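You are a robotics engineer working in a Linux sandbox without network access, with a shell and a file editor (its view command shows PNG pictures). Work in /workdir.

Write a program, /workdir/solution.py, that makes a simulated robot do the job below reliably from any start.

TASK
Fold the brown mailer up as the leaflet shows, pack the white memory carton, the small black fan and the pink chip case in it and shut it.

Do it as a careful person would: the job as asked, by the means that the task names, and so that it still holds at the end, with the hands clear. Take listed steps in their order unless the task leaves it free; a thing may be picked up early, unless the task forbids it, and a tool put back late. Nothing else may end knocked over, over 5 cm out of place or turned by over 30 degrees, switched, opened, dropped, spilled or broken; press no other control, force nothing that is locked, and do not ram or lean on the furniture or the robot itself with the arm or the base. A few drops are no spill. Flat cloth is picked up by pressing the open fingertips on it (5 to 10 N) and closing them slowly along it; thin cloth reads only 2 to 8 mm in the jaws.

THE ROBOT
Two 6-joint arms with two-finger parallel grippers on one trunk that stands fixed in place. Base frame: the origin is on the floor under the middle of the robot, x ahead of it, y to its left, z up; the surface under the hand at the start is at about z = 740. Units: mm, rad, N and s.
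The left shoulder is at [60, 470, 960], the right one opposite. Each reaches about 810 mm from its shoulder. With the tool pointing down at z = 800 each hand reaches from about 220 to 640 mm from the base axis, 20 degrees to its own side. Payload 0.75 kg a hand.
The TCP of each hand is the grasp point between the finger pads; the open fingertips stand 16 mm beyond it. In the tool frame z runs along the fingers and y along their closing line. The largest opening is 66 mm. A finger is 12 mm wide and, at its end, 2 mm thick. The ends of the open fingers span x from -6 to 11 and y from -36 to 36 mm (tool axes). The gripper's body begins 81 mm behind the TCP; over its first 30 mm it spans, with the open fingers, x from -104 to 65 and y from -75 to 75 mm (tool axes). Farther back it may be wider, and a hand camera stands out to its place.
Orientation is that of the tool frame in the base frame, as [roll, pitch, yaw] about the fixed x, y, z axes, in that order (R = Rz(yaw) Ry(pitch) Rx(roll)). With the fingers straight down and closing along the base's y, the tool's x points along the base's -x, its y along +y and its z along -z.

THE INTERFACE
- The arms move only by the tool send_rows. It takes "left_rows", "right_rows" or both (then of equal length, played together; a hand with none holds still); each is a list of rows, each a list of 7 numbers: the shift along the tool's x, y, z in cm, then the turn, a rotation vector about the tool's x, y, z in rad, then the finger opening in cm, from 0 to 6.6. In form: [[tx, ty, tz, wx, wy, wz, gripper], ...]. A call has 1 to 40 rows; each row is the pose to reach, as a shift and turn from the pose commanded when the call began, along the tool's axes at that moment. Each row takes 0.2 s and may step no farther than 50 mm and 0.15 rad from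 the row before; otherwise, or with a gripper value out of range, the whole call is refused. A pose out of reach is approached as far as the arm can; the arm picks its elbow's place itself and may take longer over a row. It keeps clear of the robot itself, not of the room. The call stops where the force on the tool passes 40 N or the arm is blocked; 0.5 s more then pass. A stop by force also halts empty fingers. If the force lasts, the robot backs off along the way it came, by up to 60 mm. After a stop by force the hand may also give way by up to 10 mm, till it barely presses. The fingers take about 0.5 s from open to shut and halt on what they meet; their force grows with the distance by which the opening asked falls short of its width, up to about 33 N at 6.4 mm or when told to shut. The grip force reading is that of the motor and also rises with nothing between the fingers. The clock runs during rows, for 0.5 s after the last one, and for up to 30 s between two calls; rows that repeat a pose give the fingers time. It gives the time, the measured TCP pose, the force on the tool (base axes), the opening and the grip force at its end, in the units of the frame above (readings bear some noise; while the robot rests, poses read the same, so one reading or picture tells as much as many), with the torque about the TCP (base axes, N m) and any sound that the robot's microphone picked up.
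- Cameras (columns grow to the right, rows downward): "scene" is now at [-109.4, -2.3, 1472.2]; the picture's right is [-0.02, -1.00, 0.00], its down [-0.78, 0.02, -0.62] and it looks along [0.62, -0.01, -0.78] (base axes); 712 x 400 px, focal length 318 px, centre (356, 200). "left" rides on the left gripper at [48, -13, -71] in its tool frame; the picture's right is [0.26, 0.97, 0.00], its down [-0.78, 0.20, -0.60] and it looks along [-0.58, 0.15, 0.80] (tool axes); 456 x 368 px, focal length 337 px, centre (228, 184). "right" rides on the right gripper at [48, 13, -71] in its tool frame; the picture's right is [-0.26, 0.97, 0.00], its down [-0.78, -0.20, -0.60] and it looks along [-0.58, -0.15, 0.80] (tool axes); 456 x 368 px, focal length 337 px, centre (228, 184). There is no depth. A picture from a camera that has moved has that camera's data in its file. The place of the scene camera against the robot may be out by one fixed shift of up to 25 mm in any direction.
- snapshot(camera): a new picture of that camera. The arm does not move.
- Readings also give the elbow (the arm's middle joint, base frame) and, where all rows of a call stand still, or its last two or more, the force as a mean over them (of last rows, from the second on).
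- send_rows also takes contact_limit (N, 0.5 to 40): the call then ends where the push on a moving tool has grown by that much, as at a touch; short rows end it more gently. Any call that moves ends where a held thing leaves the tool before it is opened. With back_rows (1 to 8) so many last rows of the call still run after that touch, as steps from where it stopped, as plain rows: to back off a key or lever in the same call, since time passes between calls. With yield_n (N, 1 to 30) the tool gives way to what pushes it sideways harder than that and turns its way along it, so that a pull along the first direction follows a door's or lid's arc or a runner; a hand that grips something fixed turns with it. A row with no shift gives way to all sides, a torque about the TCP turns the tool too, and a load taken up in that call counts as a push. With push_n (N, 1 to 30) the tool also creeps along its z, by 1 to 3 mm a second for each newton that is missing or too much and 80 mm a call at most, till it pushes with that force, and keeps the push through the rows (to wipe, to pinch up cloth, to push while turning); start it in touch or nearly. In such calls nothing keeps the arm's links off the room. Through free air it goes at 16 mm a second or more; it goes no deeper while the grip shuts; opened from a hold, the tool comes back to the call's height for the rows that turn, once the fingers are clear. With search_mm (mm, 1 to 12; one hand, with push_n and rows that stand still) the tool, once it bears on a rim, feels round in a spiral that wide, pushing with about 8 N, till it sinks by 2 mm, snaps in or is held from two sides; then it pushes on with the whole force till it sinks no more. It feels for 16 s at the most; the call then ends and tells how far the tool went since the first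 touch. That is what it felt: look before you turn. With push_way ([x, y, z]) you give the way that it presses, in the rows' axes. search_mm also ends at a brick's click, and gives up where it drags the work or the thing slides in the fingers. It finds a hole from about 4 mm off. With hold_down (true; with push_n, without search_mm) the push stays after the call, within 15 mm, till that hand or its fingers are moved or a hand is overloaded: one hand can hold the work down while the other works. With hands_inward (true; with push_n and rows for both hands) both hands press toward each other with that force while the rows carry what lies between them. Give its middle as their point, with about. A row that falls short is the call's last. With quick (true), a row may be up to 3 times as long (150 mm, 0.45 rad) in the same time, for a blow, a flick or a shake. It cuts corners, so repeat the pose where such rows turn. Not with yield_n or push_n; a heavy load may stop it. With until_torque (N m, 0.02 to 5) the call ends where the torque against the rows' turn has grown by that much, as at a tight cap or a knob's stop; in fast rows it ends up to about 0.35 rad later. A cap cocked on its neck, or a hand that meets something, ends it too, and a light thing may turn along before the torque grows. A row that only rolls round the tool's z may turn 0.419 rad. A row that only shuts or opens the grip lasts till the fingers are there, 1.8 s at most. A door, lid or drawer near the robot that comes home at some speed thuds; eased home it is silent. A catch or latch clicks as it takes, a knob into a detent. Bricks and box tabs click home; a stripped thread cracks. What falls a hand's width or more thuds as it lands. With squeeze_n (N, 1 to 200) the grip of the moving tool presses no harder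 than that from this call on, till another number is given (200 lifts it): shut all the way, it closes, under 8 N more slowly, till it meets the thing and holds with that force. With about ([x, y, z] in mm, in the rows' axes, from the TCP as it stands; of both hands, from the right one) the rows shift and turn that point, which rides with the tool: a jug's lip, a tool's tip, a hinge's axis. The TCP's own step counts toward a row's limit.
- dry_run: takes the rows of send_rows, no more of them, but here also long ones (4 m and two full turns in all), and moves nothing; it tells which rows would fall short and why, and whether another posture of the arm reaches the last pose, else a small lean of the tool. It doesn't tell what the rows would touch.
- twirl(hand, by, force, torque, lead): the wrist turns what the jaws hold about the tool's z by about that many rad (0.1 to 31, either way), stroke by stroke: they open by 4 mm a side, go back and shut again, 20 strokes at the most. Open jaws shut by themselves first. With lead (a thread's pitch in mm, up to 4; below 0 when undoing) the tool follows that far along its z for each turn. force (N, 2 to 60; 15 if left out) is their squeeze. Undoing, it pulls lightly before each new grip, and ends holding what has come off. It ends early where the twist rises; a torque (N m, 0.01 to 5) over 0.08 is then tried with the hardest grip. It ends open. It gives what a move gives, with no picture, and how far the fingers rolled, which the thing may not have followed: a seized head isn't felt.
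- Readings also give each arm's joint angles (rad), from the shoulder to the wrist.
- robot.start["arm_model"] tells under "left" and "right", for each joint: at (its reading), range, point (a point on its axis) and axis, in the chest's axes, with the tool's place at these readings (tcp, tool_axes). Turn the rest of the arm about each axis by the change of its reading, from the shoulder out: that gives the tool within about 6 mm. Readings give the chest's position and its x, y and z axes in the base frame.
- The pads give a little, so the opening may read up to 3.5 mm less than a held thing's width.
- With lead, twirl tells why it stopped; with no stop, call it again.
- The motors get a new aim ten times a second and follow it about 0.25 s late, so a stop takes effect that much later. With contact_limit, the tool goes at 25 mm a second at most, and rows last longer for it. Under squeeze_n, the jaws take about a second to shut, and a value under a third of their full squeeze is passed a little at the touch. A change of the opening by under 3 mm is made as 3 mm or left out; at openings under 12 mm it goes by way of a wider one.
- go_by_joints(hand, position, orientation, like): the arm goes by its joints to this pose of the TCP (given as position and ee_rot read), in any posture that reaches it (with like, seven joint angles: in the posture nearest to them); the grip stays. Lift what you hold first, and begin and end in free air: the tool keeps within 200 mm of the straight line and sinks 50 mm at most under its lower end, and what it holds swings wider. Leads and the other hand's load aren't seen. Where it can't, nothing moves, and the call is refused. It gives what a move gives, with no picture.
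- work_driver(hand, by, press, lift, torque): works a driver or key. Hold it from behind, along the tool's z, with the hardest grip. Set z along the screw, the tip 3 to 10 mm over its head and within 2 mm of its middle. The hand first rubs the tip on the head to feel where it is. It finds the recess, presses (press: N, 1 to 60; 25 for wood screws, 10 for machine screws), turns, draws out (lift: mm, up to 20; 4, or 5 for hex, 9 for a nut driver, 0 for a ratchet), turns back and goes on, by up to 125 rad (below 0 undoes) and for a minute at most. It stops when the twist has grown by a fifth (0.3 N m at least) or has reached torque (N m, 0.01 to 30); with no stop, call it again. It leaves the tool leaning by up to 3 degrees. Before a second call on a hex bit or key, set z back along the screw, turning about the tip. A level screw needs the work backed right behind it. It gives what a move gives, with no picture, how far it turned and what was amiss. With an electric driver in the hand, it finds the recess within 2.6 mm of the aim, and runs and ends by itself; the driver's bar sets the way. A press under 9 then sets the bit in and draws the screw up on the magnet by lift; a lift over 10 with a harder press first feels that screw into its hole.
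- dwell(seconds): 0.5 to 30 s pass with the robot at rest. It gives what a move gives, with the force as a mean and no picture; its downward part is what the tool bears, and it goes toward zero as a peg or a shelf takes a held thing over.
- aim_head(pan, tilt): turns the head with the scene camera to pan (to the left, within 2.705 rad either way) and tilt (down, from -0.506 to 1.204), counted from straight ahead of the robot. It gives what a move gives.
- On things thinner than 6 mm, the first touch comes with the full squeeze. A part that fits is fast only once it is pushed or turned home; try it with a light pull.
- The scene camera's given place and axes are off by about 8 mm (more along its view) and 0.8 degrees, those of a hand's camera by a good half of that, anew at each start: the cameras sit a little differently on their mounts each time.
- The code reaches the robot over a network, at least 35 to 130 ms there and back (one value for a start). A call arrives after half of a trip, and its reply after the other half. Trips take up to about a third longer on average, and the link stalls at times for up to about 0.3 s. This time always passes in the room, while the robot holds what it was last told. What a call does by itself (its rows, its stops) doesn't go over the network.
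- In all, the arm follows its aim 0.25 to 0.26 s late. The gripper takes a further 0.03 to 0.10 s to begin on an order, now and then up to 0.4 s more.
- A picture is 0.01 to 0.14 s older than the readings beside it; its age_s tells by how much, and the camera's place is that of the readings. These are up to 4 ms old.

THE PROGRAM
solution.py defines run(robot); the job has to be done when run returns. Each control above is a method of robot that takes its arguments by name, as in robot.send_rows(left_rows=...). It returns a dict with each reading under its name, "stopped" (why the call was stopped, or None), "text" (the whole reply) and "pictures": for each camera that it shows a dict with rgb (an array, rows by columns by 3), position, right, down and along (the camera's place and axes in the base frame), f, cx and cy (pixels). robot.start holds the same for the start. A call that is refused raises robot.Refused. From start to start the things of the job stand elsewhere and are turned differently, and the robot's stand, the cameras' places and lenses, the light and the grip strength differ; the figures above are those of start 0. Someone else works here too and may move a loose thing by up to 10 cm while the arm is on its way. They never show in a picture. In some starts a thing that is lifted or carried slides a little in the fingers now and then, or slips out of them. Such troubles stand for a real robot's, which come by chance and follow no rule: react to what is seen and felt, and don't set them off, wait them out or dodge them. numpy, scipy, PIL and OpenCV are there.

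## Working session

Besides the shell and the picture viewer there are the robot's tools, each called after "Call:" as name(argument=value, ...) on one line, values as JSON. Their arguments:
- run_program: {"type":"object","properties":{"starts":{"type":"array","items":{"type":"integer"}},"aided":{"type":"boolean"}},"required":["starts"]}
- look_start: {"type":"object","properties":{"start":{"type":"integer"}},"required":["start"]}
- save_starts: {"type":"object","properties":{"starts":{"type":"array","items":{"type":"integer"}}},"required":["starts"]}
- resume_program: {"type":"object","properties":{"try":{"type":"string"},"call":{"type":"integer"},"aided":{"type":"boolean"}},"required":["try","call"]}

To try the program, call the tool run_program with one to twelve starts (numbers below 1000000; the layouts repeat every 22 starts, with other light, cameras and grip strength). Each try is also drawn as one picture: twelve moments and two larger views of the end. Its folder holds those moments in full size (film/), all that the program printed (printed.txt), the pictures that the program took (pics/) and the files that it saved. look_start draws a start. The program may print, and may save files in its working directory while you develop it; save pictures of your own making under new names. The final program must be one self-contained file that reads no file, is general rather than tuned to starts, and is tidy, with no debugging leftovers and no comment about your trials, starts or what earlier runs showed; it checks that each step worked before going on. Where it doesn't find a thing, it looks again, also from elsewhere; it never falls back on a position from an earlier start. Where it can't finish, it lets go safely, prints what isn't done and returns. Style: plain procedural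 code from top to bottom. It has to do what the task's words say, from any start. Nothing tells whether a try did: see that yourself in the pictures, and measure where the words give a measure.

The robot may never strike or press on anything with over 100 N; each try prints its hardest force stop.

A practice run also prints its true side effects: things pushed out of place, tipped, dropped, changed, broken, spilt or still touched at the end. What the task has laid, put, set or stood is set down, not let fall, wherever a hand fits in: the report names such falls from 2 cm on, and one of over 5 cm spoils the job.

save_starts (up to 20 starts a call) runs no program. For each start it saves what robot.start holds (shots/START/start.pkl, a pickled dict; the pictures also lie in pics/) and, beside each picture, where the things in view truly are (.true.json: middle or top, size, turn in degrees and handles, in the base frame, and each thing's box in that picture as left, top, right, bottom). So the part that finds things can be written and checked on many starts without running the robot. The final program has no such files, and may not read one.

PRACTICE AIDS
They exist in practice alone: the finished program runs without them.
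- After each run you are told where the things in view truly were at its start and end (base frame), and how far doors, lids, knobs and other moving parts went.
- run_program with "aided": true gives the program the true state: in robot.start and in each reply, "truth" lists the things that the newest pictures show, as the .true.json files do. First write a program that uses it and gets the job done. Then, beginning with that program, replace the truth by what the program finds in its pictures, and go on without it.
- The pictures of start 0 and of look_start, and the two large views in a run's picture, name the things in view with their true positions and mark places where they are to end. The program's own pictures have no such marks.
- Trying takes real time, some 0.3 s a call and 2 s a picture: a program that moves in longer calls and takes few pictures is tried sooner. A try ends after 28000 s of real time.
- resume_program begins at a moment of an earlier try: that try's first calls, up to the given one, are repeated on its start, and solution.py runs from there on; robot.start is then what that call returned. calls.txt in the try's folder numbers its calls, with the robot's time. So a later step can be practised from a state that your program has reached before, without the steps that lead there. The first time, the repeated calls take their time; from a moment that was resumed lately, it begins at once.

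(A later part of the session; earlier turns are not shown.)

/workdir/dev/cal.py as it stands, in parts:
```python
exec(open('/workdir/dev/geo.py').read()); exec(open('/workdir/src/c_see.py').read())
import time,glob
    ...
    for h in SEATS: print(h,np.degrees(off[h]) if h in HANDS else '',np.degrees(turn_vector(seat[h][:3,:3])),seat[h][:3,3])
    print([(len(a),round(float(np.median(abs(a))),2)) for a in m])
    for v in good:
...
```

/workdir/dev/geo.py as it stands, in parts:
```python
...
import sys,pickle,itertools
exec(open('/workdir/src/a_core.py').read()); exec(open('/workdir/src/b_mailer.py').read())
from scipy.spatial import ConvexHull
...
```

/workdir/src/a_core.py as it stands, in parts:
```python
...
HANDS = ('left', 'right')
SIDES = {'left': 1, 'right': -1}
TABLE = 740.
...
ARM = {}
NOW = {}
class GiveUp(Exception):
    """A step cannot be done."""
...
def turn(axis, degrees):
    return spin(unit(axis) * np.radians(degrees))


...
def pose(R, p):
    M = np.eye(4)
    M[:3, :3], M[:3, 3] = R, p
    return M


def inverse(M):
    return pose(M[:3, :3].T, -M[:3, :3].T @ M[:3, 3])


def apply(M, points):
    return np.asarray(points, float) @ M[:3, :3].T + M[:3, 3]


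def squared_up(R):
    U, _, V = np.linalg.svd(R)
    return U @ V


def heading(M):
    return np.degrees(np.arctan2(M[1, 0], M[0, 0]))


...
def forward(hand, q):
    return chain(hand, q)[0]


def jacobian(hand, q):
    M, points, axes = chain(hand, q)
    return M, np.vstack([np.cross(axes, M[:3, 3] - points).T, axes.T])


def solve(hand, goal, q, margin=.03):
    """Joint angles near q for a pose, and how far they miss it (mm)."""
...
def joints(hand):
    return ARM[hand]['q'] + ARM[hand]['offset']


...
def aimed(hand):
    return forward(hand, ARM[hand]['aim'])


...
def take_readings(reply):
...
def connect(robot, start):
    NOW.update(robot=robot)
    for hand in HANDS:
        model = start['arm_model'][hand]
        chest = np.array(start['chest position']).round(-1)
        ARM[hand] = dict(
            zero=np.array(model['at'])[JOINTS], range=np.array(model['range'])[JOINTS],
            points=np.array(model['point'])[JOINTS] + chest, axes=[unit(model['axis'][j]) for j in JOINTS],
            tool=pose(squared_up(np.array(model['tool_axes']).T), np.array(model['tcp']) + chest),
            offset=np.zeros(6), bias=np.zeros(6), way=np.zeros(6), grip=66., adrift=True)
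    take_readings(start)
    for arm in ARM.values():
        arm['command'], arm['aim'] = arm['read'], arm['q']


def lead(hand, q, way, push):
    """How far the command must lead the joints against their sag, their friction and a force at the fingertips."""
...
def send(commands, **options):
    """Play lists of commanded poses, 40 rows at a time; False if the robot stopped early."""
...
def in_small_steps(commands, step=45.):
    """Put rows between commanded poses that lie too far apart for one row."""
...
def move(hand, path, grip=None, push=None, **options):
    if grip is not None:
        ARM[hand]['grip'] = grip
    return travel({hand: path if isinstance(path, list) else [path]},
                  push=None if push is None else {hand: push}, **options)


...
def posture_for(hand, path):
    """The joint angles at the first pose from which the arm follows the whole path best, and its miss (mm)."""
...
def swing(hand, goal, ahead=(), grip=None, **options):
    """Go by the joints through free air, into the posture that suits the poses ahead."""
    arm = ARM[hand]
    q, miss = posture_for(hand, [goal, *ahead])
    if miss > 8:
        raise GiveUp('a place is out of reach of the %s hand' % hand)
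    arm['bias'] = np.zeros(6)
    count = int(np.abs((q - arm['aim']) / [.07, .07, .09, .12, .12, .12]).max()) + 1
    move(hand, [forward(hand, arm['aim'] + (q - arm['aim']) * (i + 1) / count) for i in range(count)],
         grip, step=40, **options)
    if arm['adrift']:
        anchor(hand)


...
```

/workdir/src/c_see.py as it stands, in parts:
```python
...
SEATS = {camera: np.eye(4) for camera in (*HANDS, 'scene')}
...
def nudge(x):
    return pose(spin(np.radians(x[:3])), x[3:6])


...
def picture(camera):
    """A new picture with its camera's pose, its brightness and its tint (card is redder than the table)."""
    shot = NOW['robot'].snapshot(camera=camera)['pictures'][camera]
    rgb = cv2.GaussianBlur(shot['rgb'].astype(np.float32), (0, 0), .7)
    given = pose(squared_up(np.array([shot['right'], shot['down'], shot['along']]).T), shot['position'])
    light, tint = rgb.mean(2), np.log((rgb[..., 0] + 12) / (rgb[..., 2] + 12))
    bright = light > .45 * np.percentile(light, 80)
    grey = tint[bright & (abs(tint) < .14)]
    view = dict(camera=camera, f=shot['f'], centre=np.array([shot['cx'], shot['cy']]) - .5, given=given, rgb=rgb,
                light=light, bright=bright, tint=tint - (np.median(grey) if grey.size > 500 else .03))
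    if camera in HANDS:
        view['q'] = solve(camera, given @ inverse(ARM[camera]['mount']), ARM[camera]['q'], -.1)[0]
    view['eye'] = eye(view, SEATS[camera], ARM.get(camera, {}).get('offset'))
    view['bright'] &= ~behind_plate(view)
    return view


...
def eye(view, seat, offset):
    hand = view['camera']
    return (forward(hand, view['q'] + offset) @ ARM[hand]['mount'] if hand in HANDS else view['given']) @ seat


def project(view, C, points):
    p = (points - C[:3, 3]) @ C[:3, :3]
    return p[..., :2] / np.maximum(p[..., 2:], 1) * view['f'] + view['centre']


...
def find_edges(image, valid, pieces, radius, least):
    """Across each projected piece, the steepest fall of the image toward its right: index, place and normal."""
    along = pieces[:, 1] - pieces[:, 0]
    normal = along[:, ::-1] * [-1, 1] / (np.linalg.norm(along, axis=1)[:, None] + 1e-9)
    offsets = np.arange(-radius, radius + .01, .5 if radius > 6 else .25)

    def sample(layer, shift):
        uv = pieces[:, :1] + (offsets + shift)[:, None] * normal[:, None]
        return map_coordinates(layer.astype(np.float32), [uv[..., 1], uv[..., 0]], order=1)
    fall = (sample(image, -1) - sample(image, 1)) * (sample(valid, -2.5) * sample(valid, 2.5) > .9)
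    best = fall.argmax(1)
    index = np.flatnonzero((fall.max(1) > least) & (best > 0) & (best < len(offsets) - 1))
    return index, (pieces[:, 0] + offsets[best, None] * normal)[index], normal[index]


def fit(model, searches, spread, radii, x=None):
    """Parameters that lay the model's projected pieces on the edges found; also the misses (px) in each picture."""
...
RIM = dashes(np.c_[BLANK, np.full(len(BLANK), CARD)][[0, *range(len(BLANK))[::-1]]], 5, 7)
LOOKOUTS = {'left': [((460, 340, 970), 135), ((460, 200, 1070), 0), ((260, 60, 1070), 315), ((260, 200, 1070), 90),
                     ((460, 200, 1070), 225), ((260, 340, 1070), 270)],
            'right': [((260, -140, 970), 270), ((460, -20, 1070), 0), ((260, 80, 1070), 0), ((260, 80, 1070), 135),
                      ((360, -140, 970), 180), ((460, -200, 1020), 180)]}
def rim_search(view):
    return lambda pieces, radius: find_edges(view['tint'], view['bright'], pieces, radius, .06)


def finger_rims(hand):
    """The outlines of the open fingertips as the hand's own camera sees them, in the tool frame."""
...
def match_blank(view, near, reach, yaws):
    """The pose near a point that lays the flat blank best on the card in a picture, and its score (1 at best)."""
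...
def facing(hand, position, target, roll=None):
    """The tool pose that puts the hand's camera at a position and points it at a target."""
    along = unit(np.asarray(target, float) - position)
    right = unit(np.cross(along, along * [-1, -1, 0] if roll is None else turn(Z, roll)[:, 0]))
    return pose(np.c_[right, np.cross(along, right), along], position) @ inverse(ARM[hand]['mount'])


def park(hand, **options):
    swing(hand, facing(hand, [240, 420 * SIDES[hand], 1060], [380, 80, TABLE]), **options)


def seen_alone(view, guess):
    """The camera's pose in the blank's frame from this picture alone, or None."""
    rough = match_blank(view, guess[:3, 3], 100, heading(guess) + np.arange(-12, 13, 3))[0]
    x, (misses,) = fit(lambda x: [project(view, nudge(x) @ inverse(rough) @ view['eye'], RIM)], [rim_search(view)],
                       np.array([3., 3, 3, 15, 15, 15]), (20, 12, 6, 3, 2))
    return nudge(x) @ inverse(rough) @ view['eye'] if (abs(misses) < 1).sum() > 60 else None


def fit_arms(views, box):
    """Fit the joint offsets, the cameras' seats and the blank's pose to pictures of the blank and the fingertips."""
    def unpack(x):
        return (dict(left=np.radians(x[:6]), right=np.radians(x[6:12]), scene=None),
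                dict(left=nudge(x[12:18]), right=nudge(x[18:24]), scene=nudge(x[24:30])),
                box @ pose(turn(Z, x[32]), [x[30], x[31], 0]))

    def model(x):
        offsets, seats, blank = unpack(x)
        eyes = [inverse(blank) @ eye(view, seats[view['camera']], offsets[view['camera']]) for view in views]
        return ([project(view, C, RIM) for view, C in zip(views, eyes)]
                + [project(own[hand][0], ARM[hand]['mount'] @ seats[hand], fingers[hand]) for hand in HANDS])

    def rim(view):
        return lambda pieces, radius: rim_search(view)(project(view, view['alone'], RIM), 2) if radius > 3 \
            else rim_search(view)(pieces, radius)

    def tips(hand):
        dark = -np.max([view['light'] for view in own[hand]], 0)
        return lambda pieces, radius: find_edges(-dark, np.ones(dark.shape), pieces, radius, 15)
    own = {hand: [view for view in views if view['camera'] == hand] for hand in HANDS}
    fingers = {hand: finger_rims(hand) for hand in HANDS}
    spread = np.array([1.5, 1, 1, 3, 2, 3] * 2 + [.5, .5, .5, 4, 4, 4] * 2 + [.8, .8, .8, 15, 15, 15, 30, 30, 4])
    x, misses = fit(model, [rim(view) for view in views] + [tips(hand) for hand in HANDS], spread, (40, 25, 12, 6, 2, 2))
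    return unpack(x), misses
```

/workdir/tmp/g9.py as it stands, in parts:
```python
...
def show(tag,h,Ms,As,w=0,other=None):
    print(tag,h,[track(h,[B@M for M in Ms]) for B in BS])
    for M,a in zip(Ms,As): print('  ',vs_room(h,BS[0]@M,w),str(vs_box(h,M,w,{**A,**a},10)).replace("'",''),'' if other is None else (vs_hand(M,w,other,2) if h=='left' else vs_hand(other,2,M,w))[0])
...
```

```bash
cd /workdir
python3 - <<'E'
s=open('/workdir/src/c_see.py').read()
s=s.replace("""    index = np.flatnonzero((fall.max(1) > least) & (best > 0) & (best < len(offsets) - 1))
    return index, (pieces[:, 0] + offsets[best, None] * normal)[index], normal[index]
""","""    index = np.flatnonzero((fall.max(1) > least) & (best > 0) & (best < len(offsets) - 1))
    peak = np.maximum(fall - .6 * fall.max(1)[:, None], 0) * (abs(offsets - offsets[best, None]) < 2) + 1e-9
    return index, (pieces[:, 0] + (peak @ offsets / peak.sum(1))[:, None] * normal)[index], normal[index]
""")
a=s.index("def park(hand"); s=s[:a]+'''def seen_alone(view, guess):
    """The camera's pose in the blank's frame from this picture alone, or None."""
    rough = inverse(match_blank(view, guess[:3, 3], 100, heading(guess) + np.arange(-12, 13, 3))[0]) @ view['eye']
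    x, (misses,) = fit(lambda x: [project(view, nudge(x) @ rough, RIM)], [rim_search(view)],
                       np.array([3., 3, 3, 15, 15, 15]), (20, 12, 6, 3, 3))
    return nudge(x) @ rough if (abs(misses) < 1).sum() > 60 else None


def seat_by_fingers(hand, view, light):
    """The shift of a hand camera on its mount that puts the fingertips where they show."""
    shifts = np.mgrid[-16:17, -16:17, -18:19:2].reshape(3, -1).T.astype(float)
    pieces = project(view, np.eye(4), apply(inverse(ARM[hand]['mount']), finger_rims(hand)) - shifts[:, None, None])
    along = pieces[..., 1, :] - pieces[..., 0, :]
    normal = along[..., ::-1] * [-1, 1] / np.linalg.norm(along, axis=-1)[..., None]
    outside, inside = (map_coordinates(light, (pieces[..., 0, :] + k * normal).T[::-1], order=1) for k in (-3, 3))
    return shifts[(outside - inside).sum(0).argmax()]


def fit_arms(views, box):
    """Fit the joint offsets, the cameras' seats and the blank's pose to pictures of the blank and the fingertips."""
    def unpack(x):
        return (dict(left=np.radians(x[:6]), right=np.radians(x[6:12]), scene=None),
                dict(left=nudge(x[12:18]), right=nudge(x[18:24]), scene=nudge(x[24:30])),
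                box @ pose(turn(Z, x[32]), [x[30], x[31], 0]))

    def model(x):
        offsets, seats, blank = unpack(x)
        eyes = [inverse(blank) @ eye(view, seats[view['camera']], offsets[view['camera']]) for view in views]
        return ([project(view, C, RIM) for view, C in zip(views, eyes)]
                + [project(own[hand][0], ARM[hand]['mount'] @ seats[hand], fingers[hand]) for hand in HANDS])

    def rim(view):
        alone = project(view, view['alone'], RIM)
        return lambda pieces, radius: rim_search(view)(alone if radius > 3 else pieces, 3)

    def tips(hand):
        return lambda pieces, radius: find_edges(light[hand], light[hand] >= 0, pieces, min(radius, 6), 15)
    own = {hand: [view for view in views if view['camera'] == hand] for hand in HANDS}
    light = {hand: np.max([view['light'] for view in own[hand]], 0) for hand in HANDS}
    fingers = {hand: finger_rims(hand) for hand in HANDS}
    x = np.zeros(33)
    x[15:18], x[21:24] = (seat_by_fingers(hand, own[hand][0], light[hand]) for hand in HANDS)
    spread = np.array([1.5, 1, 1, 3, 2, 3] * 2 + [.5, .5, .5, 4, 4, 4] * 2 + [.8, .8, .8, 15, 15, 15, 30, 30, 4])
    x, misses = fit(model, [*map(rim, views), *map(tips, HANDS)], spread, (100, 20, 6, 3, 3), x)
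    return unpack(x), all((abs(miss) < 2).sum() > .6 * len(miss) > 12 for miss in misses)


def park(hand, **options):
    """Hold a hand clear of the mailer, with its camera on it."""
    x, y, _ = NOW['box'][:3, 3]
    swing(hand, facing(hand, [x - 80, y + 300 * SIDES[hand], 1040], [x + 25, y, TABLE + 55]), rest=2, **options)


def stand_back():
    for hand in HANDS:
        swing(hand, facing(hand, [240, 420 * SIDES[hand], 1060], [380, 80, TABLE]), grip=66, rest=2)


def find_blank():
    for pan in (.05, .35, -.25):
        take_readings(NOW['robot'].aim_head(pan=pan, tilt=.97))
        stand_back()
        view = picture('scene')
        box, score = match_blank(view, [380, 100], 280, range(-180, 180, 5))
        if score > .4:
            return view, box
    raise GiveUp('the mailer is not to be seen')


def calibrate():
    """Find the blank and use it to learn how the arms and the cameras truly stand."""
    for _ in range(3):
        scene, box = find_blank()
        views = [scene]
        for hand in HANDS:
            for position, roll in LOOKOUTS[hand]:
                goal = facing(hand, position, apply(box, [40, 0, 0]), roll)
                if posture_for(hand, [goal])[1] < 5:
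                    swing(hand, goal, rest=2)
                    views.append(picture(hand))
            stand_back()
        views.append(picture('scene'))
        for view in views:
            view['alone'] = seen_alone(view, box)
        views = [view for view in views if view['alone'] is not None]
        if all(sum(view['camera'] == camera for view in views) >= (4 if camera in HANDS else 2) for camera in SEATS):
            (offsets, seats, NOW['box']), agreed = fit_arms(views, box)
            if agreed:
                SEATS.update(seats)
                for hand, arm in ARM.items():
                    arm.update(aim=arm['aim'] - arm['offset'] + offsets[hand], offset=offsets[hand])
                return
    raise GiveUp('the pictures of the mailer do not agree')
'''
open('/workdir/src/c_see.py','w').write(s)
s=open('/workdir/src/a_core.py').read()
s=s.replace("""    for arm in ARM.values():
        arm['command'], arm['aim'] = arm['read'], arm['q']
""","""    for hand, arm in ARM.items():
        arm.update(command=arm['read'], aim=arm['q'], mount=inverse(arm['read']) @ camera_pose(start['pictures'][hand]))
""")
s=s.replace("""def heading(M):""","""def camera_pose(shot):
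    return pose(squared_up(np.array([shot['right'], shot['down'], shot['along']]).T), shot['position'])


def heading(M):""")
s+='''

def wait(seconds):
    take_readings(NOW['robot'].dwell(seconds=seconds))


def lift(hand, height, **options):
    return move(hand, pose(np.eye(3), Z * height) @ aimed(hand), **options)


def backed(M, distance):
    """A tool pose drawn back along the fingers."""
    return M @ pose(np.eye(3), -Z * distance)


def unload(hand):
    """Take the push off a fingertip that rests on something, so that it is about to rise."""
    arm, q = ARM[hand], joints(hand)
    arm['way'] = np.clip(np.linalg.solve(jacobian(hand, q)[1], np.r_[Z, 0, 0, 0]) / np.radians(.03), -1, 1)
    send(in_small_steps({hand: [forward(hand, arm['q'] + lead(hand, q, arm['way'], np.zeros(3)))]}))
'''
s=s.replace("""    q, miss = posture_for(hand, [goal, *ahead])
    if miss > 8:
        raise GiveUp('a place is out of reach of the %s hand' % hand)
    arm['bias'] = np.zeros(6)
""","""    q, miss = posture_for(hand, [goal, *ahead])
    if miss > 8:
        raise GiveUp('a place is out of reach of the %s hand' % hand)
    if np.abs(q - arm['aim']).max() < .03 and grip in (None, arm['grip']):
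        return
    arm['bias'] = np.zeros(6)
""")
open('/workdir/src/a_core.py','w').write(s)
s=open('/workdir/src/c_see.py').read()
s=s.replace("    given = pose(squared_up(np.array([shot['right'], shot['down'], shot['along']]).T), shot['position'])\n","    given = camera_pose(shot)\n")
open('/workdir/src/c_see.py','w').write(s)
s=open('/workdir/dev/cal.py').read()
s=s[:s.index("    print([(len(a)")]+"    print(m)\n"
open('/workdir/dev/cal.py','w').write(s)
E
python3 dev/cal.py 065_start3 065_start4 065_start9 065_start19
```

```text
065_start3 [408. 204.] 0.0 0.97181433 [407. 193.] 0.0 0.17155957221984863
['left'] 0.784968376159668
[406.87 189.68] 0.10590848534260146 3.413414716720581
left [-1.69 -0.28  0.29  5.62 -0.5   2.2 ] [ 0.18 -0.22  0.02] [-2.34 -0.91 -2.68]
right [ 0.85  0.35 -0.18 -3.2   0.81 -0.2 ] [ 0.44  0.   -0.02] [1.5  2.69 4.28]
scene  [0.59 0.45 0.02] [ 4.65 11.08 -0.85]
True
065_start4 [416. 160.] 20.0 0.9766357 [405. 150.] 20.0 0.1663522720336914
[] 0.7963504791259766
[405.29 148.5 ] 20.059376500018942 3.639754056930542
left [ 0.33  0.35 -0.42 -0.2   0.01  4.59] [-0.35 -0.59 -0.21] [-2.11 -1.47 -2.51]
right [ 0.75  0.26 -0.44 -2.2  -0.11  1.67] [-0.   -0.1  -0.32] [-3.65  3.05  3.97]
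scene  [ 0.42  0.36 -0.15] [ 3.35 13.31 -1.46]
True
065_start9 [324. 292.] 5.0 0.8683149 [295. 278.] 3.0000000000000004 0.16371893882751465
[] 0.8086600303649902
[300.47 275.95] 1.8948843361113918 3.6557140350341797
left [ 0.51 -0.02  0.27 -0.2  -2.23 -3.81] [ 0.02 -0.29  0.06] [-2.41 -0.12 -8.91]
right [-0.9  -0.24 -0.04  1.33  0.65 -2.38] [-0.12  0.1   0.07] [-3.37 -4.14  0.14]
scene  [-0.26  0.89  0.72] [ 2.72 14.77 -7.72]
True
065_start19 [252.  44.] -10.0 0.67493534 [248.  62.] -12.0 0.16785597801208496
[] 0.7894120216369629
[249.17  59.18] -12.039455523751165 3.5702013969421387
left [-0.46  0.12 -0.16  2.54 -0.88 -0.77] [-0.27 -0.32 -0.16] [-1.54 -0.03 -8.24]
right [-1.38 -0.49  0.55  2.06  0.57 -0.98] [-0.01 -0.23 -0.06] [-2.91  1.54 -0.32]
scene  [ 0.57 -0.3   0.76] [ -6.32  10.43 -10.61]
False
```

```bash
cd /workdir && sed 's/    return unpack(x), all(/    print([(len(m),int((abs(m)<2).sum()),round(float(np.median(abs(m))),2)) for m in misses])\n&/' src/c_see.py > tmp/c.py && sed 's#src/c_see.py#tmp/c.py#' dev/cal.py > tmp/cal.py && python3 tmp/cal.py 065_start19 065_start3 | grep '^\[('
cat > tmp/t.py <<'E'
exec(open('/workdir/dev/geo.py').read()); exec(open('/workdir/src/c_see.py').read())
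ims=[]
for s in (19,3):
    views,box,B,A=pickle.load(open(f'/workdir/runs/065_start{s}/views.pkl','rb')); ARM.update(A); h='left'
    V=[v for v in views if v['camera']==h]; L=np.max([v['light'].astype(np.float32) for v in V],0); sh=seat_by_fingers(h,V[0],L); print(sh)
    im=cv2.resize(cv2.cvtColor(L.astype(np.uint8),cv2.COLOR_GRAY2BGR),None,fx=2,fy=2)
    for p in project(V[0],ARM[h]['mount']@pose(np.eye(3),sh),finger_rims(h))[:,0]: cv2.circle(im,tuple((p*2+.5).round().astype(int).tolist()),1,(0,0,255),-1)
    ims.append(im[100:500,100:850])
cv2.imwrite('tmp/a.png',np.hstack(ims))
E
python3 tmp/t.py
```

```text
[(204, 204, 0.08), (175, 175, 0.24), (163, 163, 0.13), (149, 149, 0.17), (162, 162, 0.29), (181, 181, 0.22), (191, 191, 0.23), (145, 145, 0.22), (126, 125, 0.26), (176, 175, 0.32), (126, 126, 0.26), (128, 126, 0.21), (204, 204, 0.27), (204, 204, 0.09), (20, 20, 0.16), (36, 36, 0.13)]
[(315, 314, 0.1), (146, 145, 0.25), (203, 203, 0.15), (196, 196, 0.17), (139, 139, 0.23), (237, 237, 0.27), (306, 305, 0.18), (177, 177, 0.18), (214, 214, 0.22), (252, 248, 0.26), (238, 234, 0.25), (265, 265, 0.34), (315, 315, 0.1), (22, 15, 0.34), (36, 36, 0.18)]
[-1.  0. -6.]
[-3. -3. -2.]
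```

View /workdir/tmp/a.png

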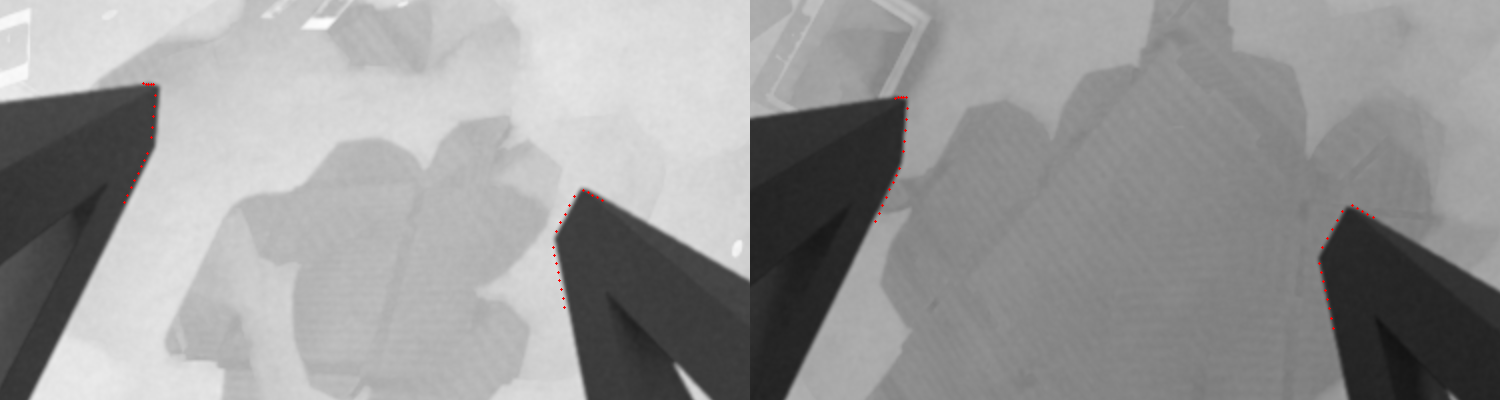

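```bash
cd /workdir && wc -l src/*.py dev/*.py && cat src/a_core.py
```

```text
  325 src/a_core.py
   47 src/b_mailer.py
  243 src/c_see.py
   16 dev/cal.py
   42 dev/dbg.py
   17 dev/e1.py
   13 dev/e10.py
   14 dev/e11.py
   14 dev/e12.py
   18 dev/e13.py
   25 dev/e14.py
   18 dev/e15.py
   11 dev/e16.py
   14 dev/e17.py
   15 dev/e18.py
   15 dev/e19.py
   22 dev/e2.py
   29 dev/e20.py
   15 dev/e21.py
   10 dev/e22.py
   24 dev/e23.py
   22 dev/e24.py
   24 dev/e25.py
   30 dev/e3.py
   15 dev/e4.py
   31 dev/e5.py
   11 dev/e6.py
   14 dev/e7.py
   12 dev/e8.py
   15 dev/e9.py
   38 dev/fitlead.py
   64 dev/fitout.py
   84 dev/geo.py
   17 dev/ident.py
   29 dev/ident2.py
   99 dev/lib0.py
   79 dev/lib1.py
   44 dev/looks.py
    8 dev/mk.py
   18 dev/mont.py
   55 dev/p1.py
   40 dev/p2.py
    9 dev/p3.py
   19 dev/rect.py
   19 dev/s0.py
   43 dev/vis0.py
 1786 total
"""Fold the brown mailer, pack the carton, the fan and the chip case in it, and shut it."""
import cv2
import numpy as np
from scipy.ndimage import map_coordinates
from scipy.optimize import least_squares
from scipy.spatial.transform import Rotation

HANDS = ('left', 'right')
SIDES = {'left': 1, 'right': -1}
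TABLE = 740.
X, Y, Z = np.eye(3)
DOWN = np.diag([-1., 1, -1])
TIP = np.array([3., 0, 16])
JOINTS = [0, 1, 3, 4, 5, 6]
STIFFNESS = np.array([125., 260, 230, 42, 60, 17])

ARM = {}
NOW = {}


class GiveUp(Exception):
    """A step cannot be done."""


# ---------------------------------------------------------------- poses

def unit(v):
    return np.asarray(v, float) / np.linalg.norm(v)


def spin(vector):
    return cv2.Rodrigues(np.asarray(vector, float))[0]


def turn(axis, degrees):
    return spin(unit(axis) * np.radians(degrees))


def turn_vector(R):
    return Rotation.from_matrix(R).as_rotvec()


def pose(R, p):
    M = np.eye(4)
    M[:3, :3], M[:3, 3] = R, p
    return M


def inverse(M):
    return pose(M[:3, :3].T, -M[:3, :3].T @ M[:3, 3])


def apply(M, points):
    return np.asarray(points, float) @ M[:3, :3].T + M[:3, 3]


def squared_up(R):
    U, _, V = np.linalg.svd(R)
    return U @ V


def camera_pose(shot):
    return pose(squared_up(np.array([shot['right'], shot['down'], shot['along']]).T), shot['position'])


def heading(M):
    return np.degrees(np.arctan2(M[1, 0], M[0, 0]))


def wrapped(degrees):
    return (degrees + 180) % 360 - 180


def lean(azimuth, tilt, yaw):
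    """Fingers down and closing along the y axis turned by yaw, then tilted to point toward the azimuth."""
    return turn(turn(Z, azimuth)[:, 1], -tilt) @ turn(Z, yaw) @ DOWN


def at(R, p, point=TIP):
    """The tool pose that puts a point of the tool at p."""
    return pose(R, np.asarray(p, float) - R @ np.asarray(point, float))


# ---------------------------------------------------------------- kinematics

def chain(hand, q):
    arm, A, points, axes = ARM[hand], np.eye(4), [], []
    for point, axis, angle in zip(arm['points'], arm['axes'], q - arm['zero']):
        points.append(A[:3, :3] @ point + A[:3, 3])
        axes.append(A[:3, :3] @ axis)
        R = spin(axis * angle)
        A = A @ pose(R, point - R @ point)
    return A @ arm['tool'], np.array(points), np.array(axes)


def forward(hand, q):
    return chain(hand, q)[0]


def jacobian(hand, q):
    M, points, axes = chain(hand, q)
    return M, np.vstack([np.cross(axes, M[:3, 3] - points).T, axes.T])


def solve(hand, goal, q, margin=.03):
    """Joint angles near q for a pose, and how far they miss it (mm)."""
    low, high = ARM[hand]['range'].T
    for _ in range(40):
        M, J = jacobian(hand, q)
        J[3:] *= 200
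        error = np.r_[goal[:3, 3] - M[:3, 3], 200 * turn_vector(goal[:3, :3] @ M[:3, :3].T)]
        if np.linalg.norm(error) < .03:
            break
        step = np.linalg.solve(J.T @ J + 25 * np.eye(6), J.T @ error)
        q = np.clip(q + step * min(1, .3 / np.abs(step).max()), low + margin, high - margin)
    return q, np.linalg.norm(error)


def joints(hand):
    return ARM[hand]['q'] + ARM[hand]['offset']


def tool(hand):
    return forward(hand, joints(hand))


def aimed(hand):
    return forward(hand, ARM[hand]['aim'])


def tip(hand, point=TIP):
    return apply(tool(hand), point)


# ---------------------------------------------------------------- moving

def take_readings(reply):
    NOW['reply'] = reply
    for hand in HANDS:
        arm = ARM[hand]
        arm['read'] = pose(Rotation.from_euler('xyz', reply[hand + '_ee_rot']).as_matrix(), reply[hand + '_position'])
        arm['q'] = solve(hand, arm['read'], np.array(reply[hand + '_joint angles'])[JOINTS], -.1)[0]
        arm['width'] = reply[hand + '_gripper_width']


def connect(robot, start):
    NOW.update(robot=robot)
    for hand in HANDS:
        model = start['arm_model'][hand]
        chest = np.array(start['chest position']).round(-1)
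        ARM[hand] = dict(
            zero=np.array(model['at'])[JOINTS], range=np.array(model['range'])[JOINTS],
            points=np.array(model['point'])[JOINTS] + chest, axes=[unit(model['axis'][j]) for j in JOINTS],
            tool=pose(squared_up(np.array(model['tool_axes']).T), np.array(model['tcp']) + chest),
            offset=np.zeros(6), bias=np.zeros(6), way=np.zeros(6), grip=66., adrift=True)
    take_readings(start)
    for hand, arm in ARM.items():
        arm.update(command=arm['read'], aim=arm['q'], mount=inverse(arm['read']) @ camera_pose(start['pictures'][hand]))


def lead(hand, q, way, push):
    """How far the command must lead the joints against their sag, their friction and a force at the fingertips."""
    sag = np.radians([0, .05 + .8 * q[1], -.1, 0, .1, 0])
    friction = np.radians([.14, .8 + .5 * q[1], .3, .2, .22, .2])
    M, J = jacobian(hand, q)
    torque = J.T @ np.r_[push, np.cross(M[:3, :3] @ TIP, push)] / 1000
    return friction * way - sag + ARM[hand]['bias'] + torque / STIFFNESS


def between(A, B, share):
    R = A[:3, :3] @ spin(turn_vector(A[:3, :3].T @ B[:3, :3]) * share)
    return at(R, apply(A, TIP) * (1 - share) + apply(B, TIP) * share)


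def steps_between(A, B, step):
    far = np.linalg.norm(apply(A, TIP) - apply(B, TIP)) / step
    return int(max(far, np.linalg.norm(turn_vector(A[:3, :3].T @ B[:3, :3])) / min(.135, step / 120))) + 1


def send(commands, **options):
    """Play lists of commanded poses, 40 rows at a time; False if the robot stopped early."""
    for first in range(0, max(map(len, commands.values())), 40):
        rows = {}
        for hand, poses in commands.items():
            back = inverse(ARM[hand]['command'])
            rows[hand + '_rows'] = [
                [*map(float, (back @ M)[:3, 3] / 10), *map(float, turn_vector((back @ M)[:3, :3])),
                 float(ARM[hand]['grip'] / 10)] for M in poses[first:first + 40]]
        reply = NOW['robot'].send_rows(**rows, **options)
        take_readings(reply)
        for hand, poses in commands.items():
            ARM[hand]['command'] = poses[first:first + 40][-1]
            ARM[hand]['adrift'] |= bool(reply['stopped']) or 'short by' in reply['text']
            if reply['stopped']:
                ARM[hand].update(command=ARM[hand]['read'], aim=joints(hand))
        if reply['stopped']:
            return False
    return True


def anchor(hand):
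    """Rows count from the robot's own commanded pose: make it the one kept here. Needs free air."""
    arm = ARM[hand]
    try:
        take_readings(NOW['robot'].go_by_joints(
            hand=hand, position=arm['command'][:3, 3].tolist(), like=list(NOW['reply'][hand + '_joint angles']),
            orientation=Rotation.from_matrix(arm['command'][:3, :3]).as_euler('xyz').tolist()))
        arm['adrift'] = False
    except NOW['robot'].Refused:
        pass


def in_small_steps(commands, step=45.):
    """Put rows between commanded poses that lie too far apart for one row."""
    hands = list(commands)
    result = {hand: [] for hand in hands}
    last = {hand: ARM[hand]['command'] for hand in hands}
    for row in zip(*commands.values()):
        count = 1 + int(max(max(np.linalg.norm(M[:3, 3] - last[hand][:3, 3]) / step,
                                np.linalg.norm(turn_vector(M[:3, :3] @ last[hand][:3, :3].T)) / .14)
                            for hand, M in zip(hands, row)))
        for hand, M in zip(hands, row):
            result[hand] += [between(last[hand], M, (i + 1) / count) for i in range(count)]
            last[hand] = M
    return result


def travel(paths, step=25., push=None, rest=1, **options):
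    """Lead the true tools of one or both hands through equally many poses, on from their last aims."""
    poses = {hand: [aimed(hand)] for hand in paths}
    for goals in zip(*paths.values()):
        count = max(steps_between(poses[hand][-1], goal, step) for hand, goal in zip(paths, goals))
        for hand, goal in zip(paths, goals):
            poses[hand] += [between(poses[hand][-1], goal, (i + 1) / count) for i in range(count)]
    commands = {}
    for hand in paths:
        arm, commands[hand] = ARM[hand], []
        q = arm['aim']
        force = np.asarray((push or {}).get(hand, np.zeros(3)), float)
        for goal in poses[hand][1:]:
            last, (q, miss) = q, solve(hand, goal, q)
            if miss > 8:
                raise GiveUp('a place is out of reach of the %s hand' % hand)
            arm['way'] = np.clip(arm['way'] + (q - last) / np.radians(.12), -1, 1)
            commands[hand].append(forward(hand, q - arm['offset'] + lead(hand, q, arm['way'], force)))
        commands[hand] += commands[hand][-1:] * rest
        arm['aim'] = q
    return send(in_small_steps(commands, min(45., 1.6 * step)), **options)


def move(hand, path, grip=None, push=None, **options):
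    if grip is not None:
        ARM[hand]['grip'] = grip
    return travel({hand: path if isinstance(path, list) else [path]},
                  push=None if push is None else {hand: push}, **options)


def place(hand, path, tolerance=1., tries=4, **options):
    """Move through free air and correct until the fingertips are at the last pose."""
    goal = path[-1] if isinstance(path, list) else path
    move(hand, path, **options)
    for _ in range(tries):
        if np.linalg.norm(tip(hand) - apply(goal, TIP)) < tolerance:
            break
        arm = ARM[hand]
        arm['bias'] = np.clip(arm['bias'] + .5 * (arm['aim'] - joints(hand)), -.015, .015)
        arm['aim'] = joints(hand)
        move(hand, goal, rest=0)
    return np.linalg.norm(tip(hand) - apply(goal, TIP))


def posture_for(hand, path):
    """The joint angles at the first pose from which the arm follows the whole path best, and its miss (mm)."""
    low, high = ARM[hand]['range'].T
    found = []
    for roll in (-2.2, -.7, .7, 2.2):
        first = solve(hand, path[0], np.r_[.8, .5, 1.4, 0, 1.2, roll])[0]
        q, miss, room = first, 0, 1
        for goal in path:
            q, error = solve(hand, goal, q)
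            miss, room = max(miss, error), min(room, *(q - low), *(high - q))
        found.append((round(miss) - room + .6 * (first[4] < 0), miss, first))
    _, miss, first = min(found, key=lambda entry: entry[0])
    return first, miss


def swing(hand, goal, ahead=(), grip=None, **options):
    """Go by the joints through free air, into the posture that suits the poses ahead."""
    arm = ARM[hand]
    q, miss = posture_for(hand, [goal, *ahead])
    if miss > 8:
        raise GiveUp('a place is out of reach of the %s hand' % hand)
    if np.abs(q - arm['aim']).max() < .03 and grip in (None, arm['grip']):
        return
    arm['bias'] = np.zeros(6)
    count = int(np.abs((q - arm['aim']) / [.07, .07, .09, .12, .12, .12]).max()) + 1
    move(hand, [forward(hand, arm['aim'] + (q - arm['aim']) * (i + 1) / count) for i in range(count)],
         grip, step=40, **options)
    if arm['adrift']:
        anchor(hand)


def set_grip(hand, width, rest=1, **options):
    ARM[hand]['grip'] = width
    return send({hand: [ARM[hand]['command']] * rest}, **options)


def wait(seconds):
    take_readings(NOW['robot'].dwell(seconds=seconds))


def lift(hand, height, **options):
    return move(hand, pose(np.eye(3), Z * height) @ aimed(hand), **options)


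def backed(M, distance):
    """A tool pose drawn back along the fingers."""
    return M @ pose(np.eye(3), -Z * distance)


def unload(hand):
    """Take the push off a fingertip that rests on something, so that it is about to rise."""
    arm, q = ARM[hand], joints(hand)
    arm['way'] = np.clip(np.linalg.solve(jacobian(hand, q)[1], np.r_[Z, 0, 0, 0]) / np.radians(.03), -1, 1)
    send(in_small_steps({hand: [forward(hand, arm['q'] + lead(hand, q, arm['way'], np.zeros(3)))]}))
```

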